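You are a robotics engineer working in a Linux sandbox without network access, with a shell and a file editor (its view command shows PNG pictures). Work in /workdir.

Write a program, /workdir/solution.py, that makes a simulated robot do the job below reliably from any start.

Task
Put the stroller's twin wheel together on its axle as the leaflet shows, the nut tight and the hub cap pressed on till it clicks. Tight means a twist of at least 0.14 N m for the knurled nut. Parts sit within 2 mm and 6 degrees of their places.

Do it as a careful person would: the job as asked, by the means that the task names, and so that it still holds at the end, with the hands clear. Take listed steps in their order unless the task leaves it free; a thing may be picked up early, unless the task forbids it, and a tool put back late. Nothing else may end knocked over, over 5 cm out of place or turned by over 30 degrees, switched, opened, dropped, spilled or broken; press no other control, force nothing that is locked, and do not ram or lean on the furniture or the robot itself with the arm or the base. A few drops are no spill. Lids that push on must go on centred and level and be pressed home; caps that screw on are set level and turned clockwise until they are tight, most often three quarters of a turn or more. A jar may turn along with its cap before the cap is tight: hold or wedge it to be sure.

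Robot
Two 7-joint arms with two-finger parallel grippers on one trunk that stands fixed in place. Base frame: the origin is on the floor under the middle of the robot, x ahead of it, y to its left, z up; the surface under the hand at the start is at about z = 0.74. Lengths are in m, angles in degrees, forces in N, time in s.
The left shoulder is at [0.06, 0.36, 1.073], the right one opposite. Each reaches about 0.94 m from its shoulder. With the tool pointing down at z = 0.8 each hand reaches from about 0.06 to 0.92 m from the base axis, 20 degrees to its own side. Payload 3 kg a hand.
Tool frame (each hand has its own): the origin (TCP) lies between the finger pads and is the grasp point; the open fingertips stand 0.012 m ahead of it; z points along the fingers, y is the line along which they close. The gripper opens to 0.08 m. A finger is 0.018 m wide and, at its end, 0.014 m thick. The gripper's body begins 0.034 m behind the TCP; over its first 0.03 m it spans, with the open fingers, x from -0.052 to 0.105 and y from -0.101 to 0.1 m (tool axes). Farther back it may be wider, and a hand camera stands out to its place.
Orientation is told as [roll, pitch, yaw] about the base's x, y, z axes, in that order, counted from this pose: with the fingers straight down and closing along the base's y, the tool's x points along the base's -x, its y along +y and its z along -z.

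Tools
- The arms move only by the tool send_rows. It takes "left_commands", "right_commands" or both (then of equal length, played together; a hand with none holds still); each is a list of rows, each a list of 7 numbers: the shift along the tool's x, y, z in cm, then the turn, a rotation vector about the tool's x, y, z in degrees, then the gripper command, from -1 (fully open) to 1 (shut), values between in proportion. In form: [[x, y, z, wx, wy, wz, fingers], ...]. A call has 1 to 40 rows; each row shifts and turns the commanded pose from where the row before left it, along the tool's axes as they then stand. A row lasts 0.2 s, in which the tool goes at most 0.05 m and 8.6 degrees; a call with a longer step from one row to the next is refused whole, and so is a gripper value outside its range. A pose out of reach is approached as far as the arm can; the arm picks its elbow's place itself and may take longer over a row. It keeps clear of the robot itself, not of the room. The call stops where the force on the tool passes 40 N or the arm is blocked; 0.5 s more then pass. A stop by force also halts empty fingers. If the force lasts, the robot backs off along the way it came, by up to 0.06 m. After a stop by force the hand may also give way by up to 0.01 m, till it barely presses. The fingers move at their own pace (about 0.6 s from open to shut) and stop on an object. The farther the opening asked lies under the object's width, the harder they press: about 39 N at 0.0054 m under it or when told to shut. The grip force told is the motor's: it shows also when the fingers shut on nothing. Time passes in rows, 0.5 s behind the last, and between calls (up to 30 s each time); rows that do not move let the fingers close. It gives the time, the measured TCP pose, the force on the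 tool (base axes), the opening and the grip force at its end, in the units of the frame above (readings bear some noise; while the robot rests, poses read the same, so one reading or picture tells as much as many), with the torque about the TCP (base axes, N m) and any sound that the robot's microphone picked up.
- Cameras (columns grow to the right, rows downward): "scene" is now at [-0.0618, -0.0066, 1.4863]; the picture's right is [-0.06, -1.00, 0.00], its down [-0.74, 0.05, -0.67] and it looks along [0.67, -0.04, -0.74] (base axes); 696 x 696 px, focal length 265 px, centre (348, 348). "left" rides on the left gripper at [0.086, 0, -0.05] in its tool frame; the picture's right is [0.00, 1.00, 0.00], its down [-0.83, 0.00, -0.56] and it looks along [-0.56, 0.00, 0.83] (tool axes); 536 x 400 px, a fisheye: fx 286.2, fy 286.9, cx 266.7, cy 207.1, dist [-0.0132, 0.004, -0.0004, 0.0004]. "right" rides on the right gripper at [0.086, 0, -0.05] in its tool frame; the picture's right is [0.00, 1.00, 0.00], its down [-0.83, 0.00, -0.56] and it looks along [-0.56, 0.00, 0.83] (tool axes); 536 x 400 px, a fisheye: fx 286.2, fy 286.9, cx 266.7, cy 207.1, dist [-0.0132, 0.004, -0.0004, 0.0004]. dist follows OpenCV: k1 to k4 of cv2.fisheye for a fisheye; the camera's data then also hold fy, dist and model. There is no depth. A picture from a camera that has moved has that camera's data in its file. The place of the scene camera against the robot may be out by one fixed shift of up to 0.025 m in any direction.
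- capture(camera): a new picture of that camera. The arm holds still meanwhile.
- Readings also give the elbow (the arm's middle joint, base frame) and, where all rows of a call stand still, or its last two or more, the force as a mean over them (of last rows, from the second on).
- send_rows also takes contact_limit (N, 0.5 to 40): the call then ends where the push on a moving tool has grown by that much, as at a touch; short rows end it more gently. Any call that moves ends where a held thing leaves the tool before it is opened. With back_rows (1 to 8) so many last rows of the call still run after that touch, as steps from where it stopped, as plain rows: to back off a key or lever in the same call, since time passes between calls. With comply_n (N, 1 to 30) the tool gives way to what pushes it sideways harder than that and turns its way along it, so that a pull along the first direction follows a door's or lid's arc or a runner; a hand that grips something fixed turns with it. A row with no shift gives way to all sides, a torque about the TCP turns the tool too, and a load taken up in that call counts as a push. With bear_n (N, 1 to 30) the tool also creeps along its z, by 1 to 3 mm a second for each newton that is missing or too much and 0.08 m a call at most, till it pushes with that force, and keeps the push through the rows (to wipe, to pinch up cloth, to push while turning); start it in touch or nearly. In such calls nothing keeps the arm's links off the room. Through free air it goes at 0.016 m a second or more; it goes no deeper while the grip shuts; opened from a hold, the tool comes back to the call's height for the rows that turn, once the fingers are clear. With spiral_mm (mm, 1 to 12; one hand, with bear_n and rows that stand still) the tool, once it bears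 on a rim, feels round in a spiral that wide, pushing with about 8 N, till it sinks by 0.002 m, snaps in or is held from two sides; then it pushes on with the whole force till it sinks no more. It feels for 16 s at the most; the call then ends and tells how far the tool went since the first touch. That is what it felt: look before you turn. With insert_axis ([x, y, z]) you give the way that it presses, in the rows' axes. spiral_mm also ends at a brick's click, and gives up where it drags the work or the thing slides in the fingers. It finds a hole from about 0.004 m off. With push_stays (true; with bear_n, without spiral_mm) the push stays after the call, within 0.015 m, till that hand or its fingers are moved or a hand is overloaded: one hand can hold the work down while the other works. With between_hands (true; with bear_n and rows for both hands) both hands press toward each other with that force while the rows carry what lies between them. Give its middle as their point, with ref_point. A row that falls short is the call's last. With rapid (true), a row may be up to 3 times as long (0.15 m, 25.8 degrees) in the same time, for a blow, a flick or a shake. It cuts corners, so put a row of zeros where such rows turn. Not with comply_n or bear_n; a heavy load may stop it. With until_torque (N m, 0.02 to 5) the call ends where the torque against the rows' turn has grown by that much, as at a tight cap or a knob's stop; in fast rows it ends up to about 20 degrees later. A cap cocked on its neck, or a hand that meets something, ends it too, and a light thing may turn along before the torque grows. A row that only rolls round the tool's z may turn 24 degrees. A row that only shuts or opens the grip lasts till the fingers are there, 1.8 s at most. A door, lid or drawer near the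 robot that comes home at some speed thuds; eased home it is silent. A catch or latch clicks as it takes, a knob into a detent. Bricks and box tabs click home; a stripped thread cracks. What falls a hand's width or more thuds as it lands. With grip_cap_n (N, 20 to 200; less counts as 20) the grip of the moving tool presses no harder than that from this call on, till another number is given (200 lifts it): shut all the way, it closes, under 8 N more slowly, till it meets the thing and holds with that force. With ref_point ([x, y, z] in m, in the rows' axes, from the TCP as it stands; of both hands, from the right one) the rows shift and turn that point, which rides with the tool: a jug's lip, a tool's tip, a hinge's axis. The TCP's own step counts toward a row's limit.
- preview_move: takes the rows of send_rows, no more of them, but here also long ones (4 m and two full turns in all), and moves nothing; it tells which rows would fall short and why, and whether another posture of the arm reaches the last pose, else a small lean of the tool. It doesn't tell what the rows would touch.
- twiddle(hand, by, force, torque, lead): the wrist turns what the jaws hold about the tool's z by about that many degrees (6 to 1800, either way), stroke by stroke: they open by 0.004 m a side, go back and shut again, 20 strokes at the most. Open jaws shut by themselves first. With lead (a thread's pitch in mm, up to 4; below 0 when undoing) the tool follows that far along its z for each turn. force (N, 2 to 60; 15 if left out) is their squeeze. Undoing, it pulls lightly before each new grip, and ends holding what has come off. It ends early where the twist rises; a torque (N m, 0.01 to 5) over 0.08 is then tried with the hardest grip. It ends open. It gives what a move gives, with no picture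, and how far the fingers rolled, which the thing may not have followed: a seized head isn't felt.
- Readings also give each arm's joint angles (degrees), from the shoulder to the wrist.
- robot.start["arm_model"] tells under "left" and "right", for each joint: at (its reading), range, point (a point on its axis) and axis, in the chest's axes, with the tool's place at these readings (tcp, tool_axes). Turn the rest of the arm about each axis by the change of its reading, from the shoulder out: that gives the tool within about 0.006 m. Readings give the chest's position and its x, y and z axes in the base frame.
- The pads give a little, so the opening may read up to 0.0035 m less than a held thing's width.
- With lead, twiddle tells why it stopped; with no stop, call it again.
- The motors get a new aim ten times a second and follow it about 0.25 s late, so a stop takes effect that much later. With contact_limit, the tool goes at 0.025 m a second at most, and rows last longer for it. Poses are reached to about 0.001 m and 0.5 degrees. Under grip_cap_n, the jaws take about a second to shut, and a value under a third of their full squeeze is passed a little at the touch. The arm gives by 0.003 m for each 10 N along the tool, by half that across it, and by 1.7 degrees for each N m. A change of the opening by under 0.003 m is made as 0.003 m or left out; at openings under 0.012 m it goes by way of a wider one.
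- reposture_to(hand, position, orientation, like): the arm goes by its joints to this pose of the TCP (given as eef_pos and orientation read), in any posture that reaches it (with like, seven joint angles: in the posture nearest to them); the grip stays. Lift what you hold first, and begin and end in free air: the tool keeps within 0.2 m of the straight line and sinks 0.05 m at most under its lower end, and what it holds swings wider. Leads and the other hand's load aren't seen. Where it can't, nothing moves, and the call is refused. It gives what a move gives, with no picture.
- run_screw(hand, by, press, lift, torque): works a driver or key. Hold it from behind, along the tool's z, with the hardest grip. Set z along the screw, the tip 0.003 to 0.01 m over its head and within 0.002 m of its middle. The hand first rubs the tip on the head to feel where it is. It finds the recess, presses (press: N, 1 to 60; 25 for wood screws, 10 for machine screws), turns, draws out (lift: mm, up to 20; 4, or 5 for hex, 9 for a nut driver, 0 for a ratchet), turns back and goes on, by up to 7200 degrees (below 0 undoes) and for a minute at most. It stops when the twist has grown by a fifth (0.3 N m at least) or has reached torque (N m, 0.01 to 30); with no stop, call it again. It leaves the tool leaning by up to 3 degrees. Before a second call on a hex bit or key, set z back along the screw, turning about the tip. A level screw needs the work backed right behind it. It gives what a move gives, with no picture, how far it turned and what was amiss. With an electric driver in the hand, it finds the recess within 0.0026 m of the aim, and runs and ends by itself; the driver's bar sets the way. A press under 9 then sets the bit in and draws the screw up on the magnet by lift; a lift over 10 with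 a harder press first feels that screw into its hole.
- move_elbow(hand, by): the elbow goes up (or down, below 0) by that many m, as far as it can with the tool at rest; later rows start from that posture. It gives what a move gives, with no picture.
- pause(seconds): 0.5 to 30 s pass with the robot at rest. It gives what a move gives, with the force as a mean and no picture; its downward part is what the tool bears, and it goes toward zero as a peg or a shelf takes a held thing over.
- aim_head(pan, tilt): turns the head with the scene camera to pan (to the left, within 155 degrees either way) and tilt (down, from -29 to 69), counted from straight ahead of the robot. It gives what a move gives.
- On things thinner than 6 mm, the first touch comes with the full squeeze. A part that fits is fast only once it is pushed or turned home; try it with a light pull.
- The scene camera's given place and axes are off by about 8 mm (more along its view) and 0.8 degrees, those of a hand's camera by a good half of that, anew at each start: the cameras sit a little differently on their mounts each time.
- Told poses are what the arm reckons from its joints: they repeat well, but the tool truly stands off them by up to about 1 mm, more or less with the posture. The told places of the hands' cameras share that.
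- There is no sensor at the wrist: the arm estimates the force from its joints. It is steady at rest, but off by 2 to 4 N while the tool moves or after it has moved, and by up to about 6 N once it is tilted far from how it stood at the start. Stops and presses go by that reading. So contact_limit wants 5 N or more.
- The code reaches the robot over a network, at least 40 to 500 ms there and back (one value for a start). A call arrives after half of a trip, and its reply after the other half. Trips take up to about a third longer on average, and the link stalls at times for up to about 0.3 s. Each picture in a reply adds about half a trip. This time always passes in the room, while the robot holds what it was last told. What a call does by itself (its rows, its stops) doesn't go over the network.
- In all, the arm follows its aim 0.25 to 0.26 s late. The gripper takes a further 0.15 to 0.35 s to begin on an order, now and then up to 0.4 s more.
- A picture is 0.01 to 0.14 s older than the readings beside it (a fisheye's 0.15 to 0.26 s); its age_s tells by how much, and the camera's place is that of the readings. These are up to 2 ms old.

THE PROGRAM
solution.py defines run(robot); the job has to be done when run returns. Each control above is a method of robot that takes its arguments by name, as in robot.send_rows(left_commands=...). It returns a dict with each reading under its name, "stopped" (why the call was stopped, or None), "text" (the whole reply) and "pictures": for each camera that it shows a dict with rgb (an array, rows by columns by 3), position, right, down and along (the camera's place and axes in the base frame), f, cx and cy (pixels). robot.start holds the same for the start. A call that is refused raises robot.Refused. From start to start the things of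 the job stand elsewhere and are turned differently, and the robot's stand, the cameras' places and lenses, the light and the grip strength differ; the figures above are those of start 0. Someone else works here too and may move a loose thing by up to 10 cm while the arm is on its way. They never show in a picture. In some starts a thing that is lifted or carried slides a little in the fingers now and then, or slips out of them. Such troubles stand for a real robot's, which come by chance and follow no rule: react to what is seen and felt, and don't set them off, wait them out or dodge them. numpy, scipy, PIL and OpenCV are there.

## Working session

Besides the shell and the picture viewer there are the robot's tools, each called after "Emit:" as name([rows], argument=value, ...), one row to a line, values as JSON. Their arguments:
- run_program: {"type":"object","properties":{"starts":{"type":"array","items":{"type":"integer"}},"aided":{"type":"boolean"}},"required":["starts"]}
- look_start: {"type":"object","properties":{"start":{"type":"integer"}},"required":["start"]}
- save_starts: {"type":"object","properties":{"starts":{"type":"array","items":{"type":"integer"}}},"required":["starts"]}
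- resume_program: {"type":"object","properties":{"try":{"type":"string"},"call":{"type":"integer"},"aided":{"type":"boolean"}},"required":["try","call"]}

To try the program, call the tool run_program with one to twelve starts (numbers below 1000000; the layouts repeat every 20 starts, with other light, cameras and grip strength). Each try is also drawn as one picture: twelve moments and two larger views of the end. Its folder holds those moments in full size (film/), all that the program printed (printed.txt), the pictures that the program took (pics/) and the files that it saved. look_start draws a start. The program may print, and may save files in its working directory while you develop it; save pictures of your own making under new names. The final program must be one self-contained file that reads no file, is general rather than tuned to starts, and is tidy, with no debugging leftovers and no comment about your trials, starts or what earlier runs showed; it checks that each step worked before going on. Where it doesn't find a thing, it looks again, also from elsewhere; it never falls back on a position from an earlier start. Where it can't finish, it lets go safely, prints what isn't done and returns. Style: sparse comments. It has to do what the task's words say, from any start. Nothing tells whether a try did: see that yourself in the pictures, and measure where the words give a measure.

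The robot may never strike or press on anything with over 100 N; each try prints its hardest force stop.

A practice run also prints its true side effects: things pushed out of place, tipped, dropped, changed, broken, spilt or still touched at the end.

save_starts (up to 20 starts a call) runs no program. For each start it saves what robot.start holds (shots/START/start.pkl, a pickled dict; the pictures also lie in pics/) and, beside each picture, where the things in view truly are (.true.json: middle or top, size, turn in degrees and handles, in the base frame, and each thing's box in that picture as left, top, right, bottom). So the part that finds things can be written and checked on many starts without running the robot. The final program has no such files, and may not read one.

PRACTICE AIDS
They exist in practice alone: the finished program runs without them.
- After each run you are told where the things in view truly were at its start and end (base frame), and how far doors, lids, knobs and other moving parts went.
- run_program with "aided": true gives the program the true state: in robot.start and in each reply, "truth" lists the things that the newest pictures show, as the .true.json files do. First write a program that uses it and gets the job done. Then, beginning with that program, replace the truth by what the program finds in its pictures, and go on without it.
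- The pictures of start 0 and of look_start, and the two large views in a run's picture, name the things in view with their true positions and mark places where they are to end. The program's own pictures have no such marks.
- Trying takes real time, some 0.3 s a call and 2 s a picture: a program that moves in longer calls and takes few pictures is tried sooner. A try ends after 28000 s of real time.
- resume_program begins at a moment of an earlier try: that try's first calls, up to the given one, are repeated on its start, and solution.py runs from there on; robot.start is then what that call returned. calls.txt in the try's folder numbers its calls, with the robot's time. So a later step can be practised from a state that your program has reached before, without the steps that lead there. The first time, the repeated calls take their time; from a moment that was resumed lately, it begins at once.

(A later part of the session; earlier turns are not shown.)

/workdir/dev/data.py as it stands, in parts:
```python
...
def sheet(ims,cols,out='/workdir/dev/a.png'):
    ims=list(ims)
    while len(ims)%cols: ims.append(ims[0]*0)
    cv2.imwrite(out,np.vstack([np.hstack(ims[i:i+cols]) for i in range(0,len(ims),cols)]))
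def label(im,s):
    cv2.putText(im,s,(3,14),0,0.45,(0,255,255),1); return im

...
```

Emit:
run_program(starts=[301,302,303,305,306,308,309,310,314,315,318,319])

```text
start 301: the program ran to its end; ended at 1414 s after 862 calls; force stops 0; side effects: none; picture: runs/023_start301/film.png
truly, at the start (base frame, m): axle wheel middle [0.606, -0.086, 0.807], turned -99.0 degrees; brake ring middle [0.693, 0.039, 0.754], turned 87.0 degrees; nylon washer middle [0.623, 0.16, 0.759], turned -90.0 degrees; ball bearing middle [0.693, 0.195, 0.761], turned -90.0 degrees; spacer sleeve middle [0.802, 0.23, 0.761], turned -105.0 degrees; ball bearing middle [0.693, 0.255, 0.761], turned -90.0 degrees; nylon washer middle [0.623, 0.215, 0.759], turned -90.0 degrees; loose wheel middle [0.781, -0.239, 0.763], turned 85.0 degrees; nylon washer middle [0.623, 0.27, 0.759], turned -90.0 degrees; leg bracket middle [0.796, 0.035, 0.766], turned -68.0 degrees; knurled nut middle [0.612, 0.027, 0.756], turned 64.0 degrees; hub cap middle [0.547, -0.372, 0.762], turned 131.0 degrees; blue work board middle [0.708, -0.065, 0.749], turned -90.0 degrees
truly, at the end (base frame, m): axle wheel middle [0.606, -0.084, 0.807], turned -97.0 degrees; brake ring middle [0.606, -0.084, 0.78], turned 64.0 degrees; loose wheel middle [0.606, -0.084, 0.838], turned 131.0 degrees; leg bracket middle [0.606, -0.082, 0.805], turned -93.0 degrees; knurled nut middle [0.606, -0.084, 0.862], turned -146.0 degrees; hub cap middle [0.606, -0.084, 0.859], turned -134.0 degrees; blue work board middle [0.709, -0.065, 0.749], turned -90.0 degrees
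The twin wheel is assembled, with the nut tight and the cap clicked on.

start 302: the program ran to its end; ended at 1462 s after 964 calls; force stops 0; side effects: none; picture: runs/023_start302/film.png
truly, at the start (base frame, m): axle wheel middle [0.718, -0.015, 0.807], turned -90.0 degrees; brake ring middle [0.551, 0.047, 0.744], turned 43.0 degrees; nylon washer middle [0.673, 0.21, 0.759], turned -90.0 degrees; ball bearing middle [0.743, 0.245, 0.761], turned -90.0 degrees; spacer sleeve middle [0.796, 0.276, 0.761], turned 178.0 degrees; ball bearing middle [0.743, 0.305, 0.761], turned -90.0 degrees; nylon washer middle [0.673, 0.265, 0.759], turned -90.0 degrees; loose wheel middle [0.846, -0.212, 0.763], turned -175.0 degrees; nylon washer middle [0.673, 0.32, 0.759], turned -90.0 degrees; leg bracket middle [0.848, 0.108, 0.766], turned 84.0 degrees; knurled nut middle [0.571, -0.108, 0.746], turned -166.0 degrees; hub cap middle [0.629, -0.355, 0.765], turned -158.0 degrees; blue work board middle [0.758, -0.015, 0.749], turned -90.0 degrees
truly, at the end (base frame, m): axle wheel middle [0.719, -0.013, 0.807], turned -91.0 degrees; brake ring middle [0.719, -0.013, 0.78], turned 33.0 degrees; loose wheel middle [0.719, -0.014, 0.838], turned -103.0 degrees; nylon washer middle [0.719, -0.014, 0.853], turned -60.0 degrees; leg bracket middle [0.719, -0.012, 0.805], turned -80.0 degrees; knurled nut middle [0.719, -0.013, 0.862], turned 8.0 degrees; hub cap middle [0.719, -0.014, 0.859], turned -108.0 degrees
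The twin wheel is assembled, with the nut tight and the cap clicked on.

start 303: the program ran to its end; ended at 1481 s after 927 calls; force stops 0; side effects: none; picture: runs/023_start303/film.png
truly, at the start (base frame, m): axle wheel middle [0.668, 0.035, 0.807], turned -90.0 degrees; brake ring middle [0.585, 0.17, 0.754], turned -171.0 degrees; nylon washer middle [0.623, 0.26, 0.759], turned -90.0 degrees; ball bearing middle [0.693, 0.295, 0.761], turned -90.0 degrees; spacer sleeve middle [0.874, 0.257, 0.746], turned -91.0 degrees; ball bearing middle [0.693, 0.355, 0.761], turned -90.0 degrees; nylon washer middle [0.623, 0.315, 0.759], turned -90.0 degrees; loose wheel middle [0.767, -0.177, 0.763], turned -122.0 degrees; nylon washer middle [0.623, 0.37, 0.759], turned -90.0 degrees; leg bracket middle [0.821, 0.135, 0.766], turned 108.0 degrees; knurled nut middle [0.552, -0.036, 0.753], turned 58.0 degrees; hub cap middle [0.706, -0.323, 0.765], turned 47.0 degrees; blue work board middle [0.708, 0.035, 0.749], turned -90.0 degrees
truly, at the end (base frame, m): axle wheel middle [0.67, 0.038, 0.807], turned -93.0 degrees; brake ring middle [0.671, 0.038, 0.78], turned 153.0 degrees; loose wheel middle [0.671, 0.039, 0.838], turned -92.0 degrees; nylon washer middle [0.67, 0.039, 0.853], turned -148.0 degrees; leg bracket middle [0.672, 0.04, 0.805], turned -135.0 degrees; knurled nut middle [0.67, 0.038, 0.862], turned -168.0 degrees; hub cap middle [0.671, 0.039, 0.859], turned 89.0 degrees
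truly, parts that move: shoe proofer bottle trigger turns from 0 (shut) to 20 (open) degrees: -0 at the start, -0 to -0 on the way, -0 at the end
The twin wheel is assembled, with the nut tight and the cap clicked on.

start 305: the program ran to its end; ended at 1176 s after 753 calls; force stops 0; side effects: none; picture: runs/023_start305/film.png
truly, at the start (base frame, m): axle wheel middle [0.604, -0.003, 0.807], turned 89.0 degrees; brake ring middle [0.434, 0.047, 0.744], turned -163.0 degrees; nylon washer middle [0.573, 0.21, 0.759], turned -90.0 degrees; ball bearing middle [0.643, 0.245, 0.761], turned -90.0 degrees; spacer sleeve middle [0.598, 0.166, 0.761], turned -71.0 degrees; ball bearing middle [0.643, 0.305, 0.761], turned -90.0 degrees; nylon washer middle [0.573, 0.265, 0.759], turned -90.0 degrees; loose wheel middle [0.667, -0.205, 0.763], turned 30.0 degrees; nylon washer middle [0.573, 0.32, 0.759], turned -90.0 degrees; leg bracket middle [0.766, 0.194, 0.766], turned 86.0 degrees; knurled nut middle [0.514, -0.13, 0.756], turned 51.0 degrees; hub cap middle [0.488, -0.317, 0.76], turned -166.0 degrees; blue work board middle [0.658, -0.015, 0.749], turned -90.0 degrees
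truly, at the end (base frame, m): axle wheel middle [0.605, -0.002, 0.807], turned 87.0 degrees; brake ring middle [0.605, -0.002, 0.78], turned -168.0 degrees; loose wheel middle [0.605, -0.003, 0.838], turned 51.0 degrees; nylon washer middle [0.605, -0.003, 0.853], turned -165.0 degrees; leg bracket middle [0.604, -0.002, 0.805], turned -48.0 degrees; knurled nut middle [0.605, -0.002, 0.862], turned -156.0 degrees; hub cap middle [0.605, -0.003, 0.859], turned -72.0 degrees
The twin wheel is assembled, with the nut tight and the cap clicked on.

start 306: the program ran to its end; ended at 1445 s after 795 calls; force stops 0; side effects: none; picture: runs/023_start306/film.png
truly, at the start (base frame, m): axle wheel middle [0.482, -0.117, 0.804], turned -137.0 degrees; brake ring middle [0.405, 0.034, 0.744], turned 23.0 degrees; nylon washer middle [0.573, 0.16, 0.759], turned -90.0 degrees; ball bearing middle [0.643, 0.195, 0.761], turned -90.0 degrees; spacer sleeve middle [0.633, 0.151, 0.761], turned 81.0 degrees; ball bearing middle [0.643, 0.255, 0.761], turned -90.0 degrees; nylon washer middle [0.573, 0.215, 0.759], turned -90.0 degrees; loose wheel middle [0.693, -0.265, 0.763], turned -70.0 degrees; nylon washer middle [0.573, 0.27, 0.759], turned -90.0 degrees; leg bracket middle [0.71, 0.062, 0.766], turned -14.0 degrees; knurled nut middle [0.509, 0.018, 0.756], turned 118.0 degrees; hub cap middle [0.574, -0.418, 0.765], turned 104.0 degrees; blue work board middle [0.658, -0.065, 0.749], turned -90.0 degrees
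truly, at the end (base frame, m): axle wheel middle [0.608, -0.081, 0.807], turned -141.0 degrees; brake ring middle [0.609, -0.082, 0.78], turned 18.0 degrees; loose wheel middle [0.609, -0.081, 0.838], turned -63.0 degrees; nylon washer middle [0.609, -0.082, 0.853], turned -139.0 degrees; leg bracket middle [0.608, -0.08, 0.805], turned -95.0 degrees; knurled nut middle [0.608, -0.081, 0.862], turned -52.0 degrees; hub cap middle [0.609, -0.081, 0.859], turned 156.0 degrees; blue work board middle [0.659, -0.064, 0.749], turned -90.0 degrees
The twin wheel is assembled, with the nut tight and the cap clicked on.

start 308: the program ran to its end; ended at 2172 s after 1234 calls; force stops 1, the hardest at 40 N; side effects: none; picture: runs/023_start308/film.png
truly, at the start (base frame, m): axle wheel middle [0.576, 0.07, 0.804], turned 138.0 degrees; brake ring middle [0.546, -0.105, 0.744], turned 91.0 degrees; nylon washer middle [0.673, 0.21, 0.759], turned -90.0 degrees; ball bearing middle [0.743, 0.245, 0.761], turned -90.0 degrees; spacer sleeve middle [0.721, 0.191, 0.761], turned -102.0 degrees; ball bearing middle [0.743, 0.305, 0.761], turned -90.0 degrees; nylon washer middle [0.673, 0.265, 0.759], turned -90.0 degrees; loose wheel middle [0.807, -0.179, 0.763], turned 89.0 degrees; nylon washer middle [0.673, 0.32, 0.759], turned -90.0 degrees; leg bracket middle [0.854, 0.155, 0.766], turned 85.0 degrees; knurled nut middle [0.697, -0.113, 0.756], turned 59.0 degrees; hub cap middle [0.619, -0.378, 0.765], turned 66.0 degrees; blue work board middle [0.758, -0.015, 0.749], turned -90.0 degrees
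truly, at the end (base frame, m): axle wheel middle [0.43, -0.078, 0.811], turned 140.0 degrees; brake ring middle [0.433, -0.073, 0.785], turned 105.0 degrees; loose wheel middle [0.425, -0.085, 0.841], turned 120.0 degrees; nylon washer middle [0.424, -0.088, 0.855], turned -133.0 degrees; leg bracket middle [0.429, -0.076, 0.809], turned -71.0 degrees; knurled nut middle [0.423, -0.089, 0.864], turned -148.0 degrees; hub cap middle [0.47, -0.008, 0.755], turned 54.0 degrees
Not finished: the hub cap could not be put in its place. Still to go on: hub cap.

start 309: the program ran to its end; ended at 1236 s after 790 calls; force stops 0; side effects: none; picture: runs/023_start309/film.png
truly, at the start (base frame, m): axle wheel middle [0.618, -0.065, 0.807], turned -90.0 degrees; brake ring middle [0.369, -0.016, 0.744], turned 60.0 degrees; nylon washer middle [0.573, 0.16, 0.759], turned -90.0 degrees; ball bearing middle [0.643, 0.195, 0.761], turned -90.0 degrees; spacer sleeve middle [0.608, 0.204, 0.761], turned 9.0 degrees; ball bearing middle [0.643, 0.255, 0.761], turned -90.0 degrees; nylon washer middle [0.573, 0.215, 0.759], turned -90.0 degrees; loose wheel middle [0.721, -0.282, 0.763], turned 126.0 degrees; nylon washer middle [0.573, 0.27, 0.759], turned -90.0 degrees; leg bracket middle [0.772, -0.046, 0.766], turned 114.0 degrees; knurled nut middle [0.518, -0.035, 0.756], turned -86.0 degrees; hub cap middle [0.551, -0.416, 0.765], turned -164.0 degrees; blue work board middle [0.658, -0.065, 0.749], turned -90.0 degrees; orange toddler top middle [0.929, 0.318, 0.764], its own corners (two of the hem, then the upper outer ends) [[0.942, 0.415, 0.745], [1.017, 0.232, 0.743], [0.953, 0.275, 0.748], [0.874, 0.313, 0.743]], the middle of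 its top edge [0.995, 0.342, 0.741], 20% lying open
truly, at the end (base frame, m): axle wheel middle [0.622, -0.066, 0.807], turned -96.0 degrees; brake ring middle [0.622, -0.066, 0.78], turned 57.0 degrees; loose wheel middle [0.622, -0.066, 0.838], turned 164.0 degrees; leg bracket middle [0.623, -0.065, 0.805], turned -129.0 degrees; knurled nut middle [0.622, -0.066, 0.862], turned 18.0 degrees; hub cap middle [0.622, -0.066, 0.859], turned -111.0 degrees; blue work board middle [0.659, -0.065, 0.749], turned -90.0 degrees
The twin wheel is assembled, with the nut tight and the cap clicked on.

start 310: the program ran to its end; ended at 1368 s after 791 calls; force stops 1, the hardest at 40 N; side effects: none; picture: runs/023_start310/film.png
truly, at the start (base frame, m): axle wheel middle [0.533, -0.069, 0.804], turned -85.0 degrees; brake ring middle [0.654, 0.076, 0.754], turned -54.0 degrees; nylon washer middle [0.623, 0.16, 0.759], turned -90.0 degrees; ball bearing middle [0.693, 0.195, 0.761], turned -90.0 degrees; spacer sleeve middle [0.753, 0.18, 0.761], turned -69.0 degrees; ball bearing middle [0.693, 0.255, 0.761], turned -90.0 degrees; nylon washer middle [0.623, 0.215, 0.759], turned -90.0 degrees; loose wheel middle [0.755, -0.157, 0.763], turned -152.0 degrees; nylon washer middle [0.623, 0.27, 0.759], turned -90.0 degrees; leg bracket middle [0.838, 0.1, 0.766], turned -93.0 degrees; knurled nut middle [0.618, -0.21, 0.756], turned -90.0 degrees; hub cap middle [0.651, -0.435, 0.765], turned -170.0 degrees; blue work board middle [0.708, -0.065, 0.749], turned -90.0 degrees
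truly, at the end (base frame, m): axle wheel middle [0.45, -0.054, 0.797], turned -90.0 degrees; brake ring middle [0.45, -0.054, 0.77], turned -81.0 degrees; loose wheel middle [0.45, -0.054, 0.828], turned -124.0 degrees; nylon washer middle [0.45, -0.054, 0.843], turned -137.0 degrees; leg bracket middle [0.451, -0.053, 0.795], turned -111.0 degrees; knurled nut middle [0.45, -0.054, 0.852], turned 60.0 degrees; hub cap middle [0.45, -0.054, 0.849], turned -117.0 degrees; blue work board middle [0.708, -0.065, 0.749], turned -90.0 degrees
truly, parts that move: shoe proofer bottle trigger turns from 0 (shut) to 20 (open) degrees: -0 at the start, -0 to -0 on the way, -0 at the end
The twin wheel is assembled, with the nut tight and the cap clicked on.

start 314: the program ran to its end; ended at 1588 s after 865 calls; force stops 0; side effects: none; picture: runs/023_start314/film.png
truly, at the start (base frame, m): axle wheel middle [0.668, -0.069, 0.807], turned -89.0 degrees; brake ring middle [0.543, 0.052, 0.751], turned -71.0 degrees; nylon washer middle [0.62, 0.156, 0.759], turned -89.0 degrees; ball bearing middle [0.689, 0.191, 0.761], turned -89.0 degrees; spacer sleeve middle [0.775, 0.277, 0.761], turned 136.0 degrees; ball bearing middle [0.689, 0.251, 0.761], turned -89.0 degrees; nylon washer middle [0.619, 0.211, 0.759], turned -89.0 degrees; loose wheel middle [0.804, -0.271, 0.763], turned 91.0 degrees; nylon washer middle [0.618, 0.266, 0.759], turned -89.0 degrees; leg bracket middle [0.81, 0.033, 0.766], turned -76.0 degrees; knurled nut middle [0.551, -0.094, 0.752], turned -87.0 degrees; hub cap middle [0.677, -0.449, 0.765], turned -109.0 degrees; blue work board middle [0.708, -0.068, 0.749], turned -89.0 degrees
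truly, at the end (base frame, m): axle wheel middle [0.664, -0.067, 0.807], turned -85.0 degrees; brake ring middle [0.664, -0.067, 0.78], turned -167.0 degrees; loose wheel middle [0.664, -0.066, 0.838], turned 134.0 degrees; nylon washer middle [0.664, -0.066, 0.853], turned -136.0 degrees; leg bracket middle [0.664, -0.065, 0.805], turned -99.0 degrees; knurled nut middle [0.664, -0.067, 0.862], turned 83.0 degrees; hub cap middle [0.664, -0.066, 0.859], turned -58.0 degrees; blue work board middle [0.709, -0.068, 0.749], turned -89.0 degrees
truly, parts that move: shoe proofer bottle trigger turns from 0 (shut) to 20 (open) degrees: -0 at the start, -0 to -0 on the way, -0 at the end
The twin wheel is assembled, with the nut tight and the cap clicked on.

start 315: the program ran to its end; ended at 1237 s after 807 calls; force stops 0; side effects: none; picture: runs/023_start315/film.png
truly, at the start (base frame, m): axle wheel middle [0.59, -0.138, 0.805], turned -167.0 degrees; brake ring middle [0.671, 0.095, 0.754], turned 2.0 degrees; nylon washer middle [0.673, 0.21, 0.759], turned -90.0 degrees; ball bearing middle [0.743, 0.245, 0.761], turned -90.0 degrees; spacer sleeve middle [0.884, 0.288, 0.761], turned -147.0 degrees; ball bearing middle [0.743, 0.305, 0.761], turned -90.0 degrees; nylon washer middle [0.673, 0.265, 0.759], turned -90.0 degrees; loose wheel middle [0.793, -0.215, 0.763], turned -70.0 degrees; nylon washer middle [0.673, 0.32, 0.759], turned -90.0 degrees; leg bracket middle [0.788, -0.022, 0.766], turned 7.0 degrees; knurled nut middle [0.617, 0.018, 0.756], turned 108.0 degrees; hub cap middle [0.698, -0.371, 0.765], turned 90.0 degrees; blue work board middle [0.758, -0.015, 0.749], turned -90.0 degrees
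truly, at the end (base frame, m): axle wheel middle [0.462, -0.083, 0.797], turned -169.0 degrees; brake ring middle [0.462, -0.083, 0.77], turned -19.0 degrees; loose wheel middle [0.463, -0.083, 0.828], turned -47.0 degrees; leg bracket middle [0.462, -0.082, 0.795], turned -75.0 degrees; knurled nut middle [0.462, -0.083, 0.852], turned -86.0 degrees; hub cap middle [0.463, -0.083, 0.849], turned 144.0 degrees
The twin wheel is assembled, with the nut tight and the cap clicked on.

start 318: the program ran to its end; ended at 2612 s after 1996 calls; force stops 0; side effects: none; picture: runs/023_start318/film.png
truly, at the start (base frame, m): axle wheel middle [0.523, -0.019, 0.803], turned -22.0 degrees; brake ring middle [0.695, 0.084, 0.754], turned -141.0 degrees; nylon washer middle [0.62, 0.163, 0.759], turned -89.0 degrees; ball bearing middle [0.689, 0.199, 0.761], turned -89.0 degrees; spacer sleeve middle [0.795, 0.289, 0.761], turned 45.0 degrees; ball bearing middle [0.688, 0.259, 0.761], turned -89.0 degrees; nylon washer middle [0.619, 0.218, 0.759], turned -89.0 degrees; loose wheel middle [0.776, -0.189, 0.763], turned -167.0 degrees; nylon washer middle [0.618, 0.273, 0.759], turned -89.0 degrees; leg bracket middle [0.83, 0.04, 0.766], turned 79.0 degrees; knurled nut middle [0.609, -0.178, 0.756], turned -146.0 degrees; hub cap middle [0.605, -0.382, 0.765], turned 42.0 degrees; blue work board middle [0.709, -0.06, 0.749], turned -89.0 degrees
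truly, at the end (base frame, m): axle wheel middle [0.402, -0.09, 0.797], turned -54.0 degrees; brake ring middle [0.401, -0.09, 0.77], turned 167.0 degrees; loose wheel middle [0.402, -0.091, 0.828], turned -175.0 degrees; nylon washer middle [0.401, -0.09, 0.843], turned -170.0 degrees; leg bracket middle [0.403, -0.091, 0.795], turned -172.0 degrees; knurled nut middle [0.402, -0.09, 0.852], turned -58.0 degrees; hub cap middle [0.464, -0.177, 0.762], turned 144.0 degrees; blue work board middle [0.709, -0.06, 0.749], turned -89.0 degrees
Not finished: the hub cap could not be put in its place. Still to go on: hub cap.

start 319: the program ran to its end; ended at 1350 s after 935 calls; force stops 0; side effects: none; picture: runs/023_start319/film.png
truly, at the start (base frame, m): axle wheel middle [0.619, -0.07, 0.807], turned -90.0 degrees; brake ring middle [0.532, 0.052, 0.754], turned -88.0 degrees; nylon washer middle [0.572, 0.155, 0.759], turned -90.0 degrees; ball bearing middle [0.642, 0.191, 0.761], turned -90.0 degrees; spacer sleeve middle [0.574, 0.108, 0.761], turned 127.0 degrees; ball bearing middle [0.641, 0.251, 0.761], turned -90.0 degrees; nylon washer middle [0.572, 0.21, 0.759], turned -90.0 degrees; loose wheel middle [0.724, -0.266, 0.763], turned -163.0 degrees; nylon washer middle [0.571, 0.265, 0.759], turned -90.0 degrees; leg bracket middle [0.769, 0.06, 0.766], turned -110.0 degrees; knurled nut middle [0.502, -0.16, 0.752], turned 93.0 degrees; hub cap middle [0.498, -0.373, 0.761], turned -88.0 degrees; blue work board middle [0.659, -0.069, 0.749], turned -90.0 degrees; twin wheel leaflet middle [0.938, -0.065, 0.873], turned -90.0 degrees
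truly, at the end (base frame, m): axle wheel middle [0.668, -0.085, 0.807], turned -91.0 degrees; brake ring middle [0.669, -0.085, 0.78], turned -100.0 degrees; loose wheel middle [0.668, -0.086, 0.838], turned -149.0 degrees; leg bracket middle [0.669, -0.084, 0.805], turned -103.0 degrees; knurled nut middle [0.668, -0.085, 0.862], turned -26.0 degrees; hub cap middle [0.668, -0.086, 0.859], turned -4.0 degrees; blue work board middle [0.66, -0.07, 0.749], turned -90.0 degrees
The twin wheel is assembled, with the nut tight and the cap clicked on.
```

View /workdir/runs/023_start308/film.png

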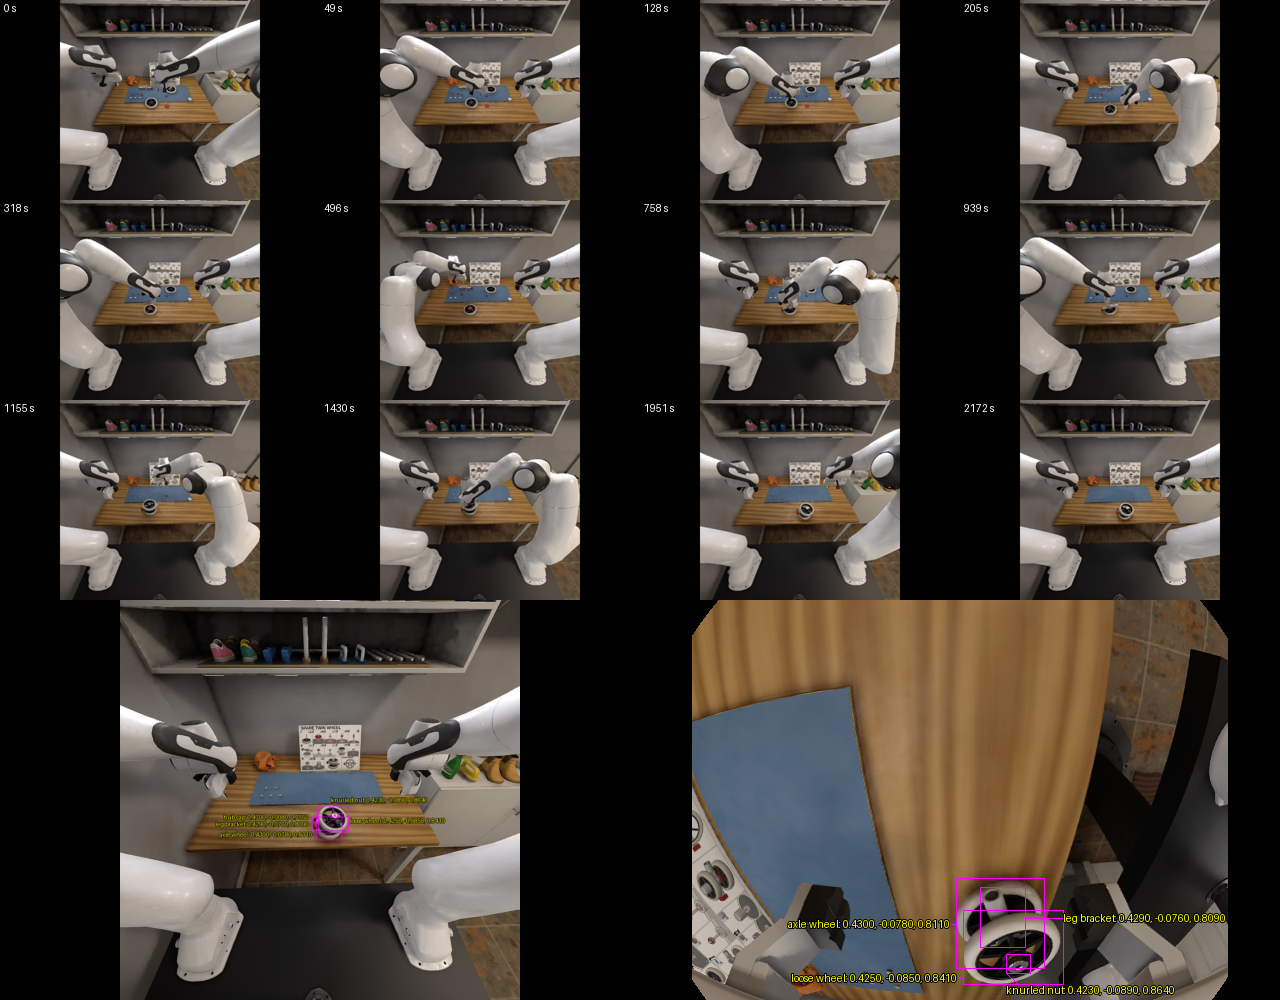

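```bash
cd /workdir/runs; for s in 308 318; do echo == $s; wc -l 023_start$s/calls.txt; ls 023_start$s/pics | wc -l; grep -n -i "snap\|thud\|left the tool\|40 N" 023_start$s/calls.txt | cut -c1-200 | head -20; done; sed -n '800,812p' 023_start308/calls.txt | cut -c1-250
```

```text
== 308
1234 023_start308/calls.txt
438
== 318
1996 023_start318/calls.txt
804
800 1487.3 s send_rows
801 1488.8 s reposture_to
802 1490.6 s send_rows
803 1491.9 s send_rows
804 1492.3 s capture
805 1494.4 s send_rows
806 1496.3 s send_rows
807 1497.6 s send_rows
808 1498.1 s capture
809 1500.7 s send_rows
810 1502.4 s reposture_to
811 1504.7 s send_rows
812 1507.1 s send_rows
```

```bash
cd /workdir/dev; cat > pics.py <<'E'
import sys,glob,cv2,numpy as np
from data import sheet,label
run,a,b,step,cols,size=sys.argv[1],*map(int,sys.argv[2:7])
f=sorted(glob.glob(f'/workdir/runs/{run}/pics/*.png'),key=lambda x:int(x.split('/')[-1].split('_')[0]))
f=[x for x in f if a<=int(x.split('/')[-1].split('_')[0])<=b][::step]
ims=[label(cv2.resize(cv2.imread(x),(size,size*400//536),interpolation=cv2.INTER_AREA),x.split('/')[-1][:-4]) for x in f]
print(len(ims)); sheet(ims,cols,'/tmp/a.png')
E
ls ../runs/023_start308/pics/*.png | sed 's/.*\///; s/.png//' | sort -n | tail -110 | tr '\n' ' '; echo; ls ../runs/023_start318/pics/*.png | sed 's/.*\///; s/.png//' | sort -n | sed -n '100,170p' | tr '\n' ' '
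```

```text
657_right 664_left 668_left 672_left 675_left 679_left 692_left 696_left 700_left 708_left 712_left 720_right 723_right 727_right 730_right 734_right 746_right 750_right 759_right 868_right 872_right 880_right 883_right 887_right 910_left 913_left 916_left 919_left 924_left 928_left 936_right 940_right 943_right 946_right 949_right 952_right 960_left 963_left 966_left 969_left 972_left 975_left 984_right 988_right 995_right 998_right 1003_left 1006_left 1011_left 1014_left 1018_left 1021_left 1025_left 1054_left 1057_left 1061_left 1064_left 1071_right 1075_right 1078_right 1081_right 1084_right 1087_right 1094_left 1098_left 1101_left 1105_left 1108_left 1111_left 1118_right 1121_right 1125_right 1129_right 1133_right 1136_right 1140_right 1145_right 1149_right 1152_right 1156_right 1159_right 1163_right 1166_right 1170_right 1173_right 1176_right 1179_right 1187_left 1191_left 1194_left 1197_left 1200_left 1203_left 1210_right 1214_right 1220_right 1223_right 1228_right 1238_right 1241_right 1246_right 1255_right 1258_right 1264_right 1272_right 1275_right 1281_right 1289_right 1292_right 1298_right 
596_right 600_right 609_left 612_left 616_left 619_left 624_left 634_left 638_left 646_left 654_left 658_left 666_right 669_right 672_right 675_right 680_right 694_right 698_right 707_right 850_right 854_right 861_right 864_right 868_right 886_right 889_right 892_right 895_right 898_right 901_right 906_right 921_right 924_right 927_right 930_right 933_right 936_right 940_right 943_right 947_right 950_right 954_right 957_right 960_right 963_right 971_left 974_left 978_left 981_left 984_left 987_left 995_right 998_right 1002_right 1005_right 1008_right 1011_right 1015_right 1042_right 1045_right 1049_right 1052_right 1056_right 1059_right 1063_right 1066_right 1069_right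 1072_right 1079_left 1083_left 
```

```bash
cd /workdir/dev; python3 pics.py 023_start308 868 943 1 4 400; cp /tmp/a.png /tmp/b.png; python3 pics.py 023_start318 850 940 1 5 360; tail -3 ../runs/023_start308/calls.txt
```

```text
14
19
1232 2167.9 s send_rows
1233 2169.6 s reposture_to
1234 2171.7 s send_rows
```

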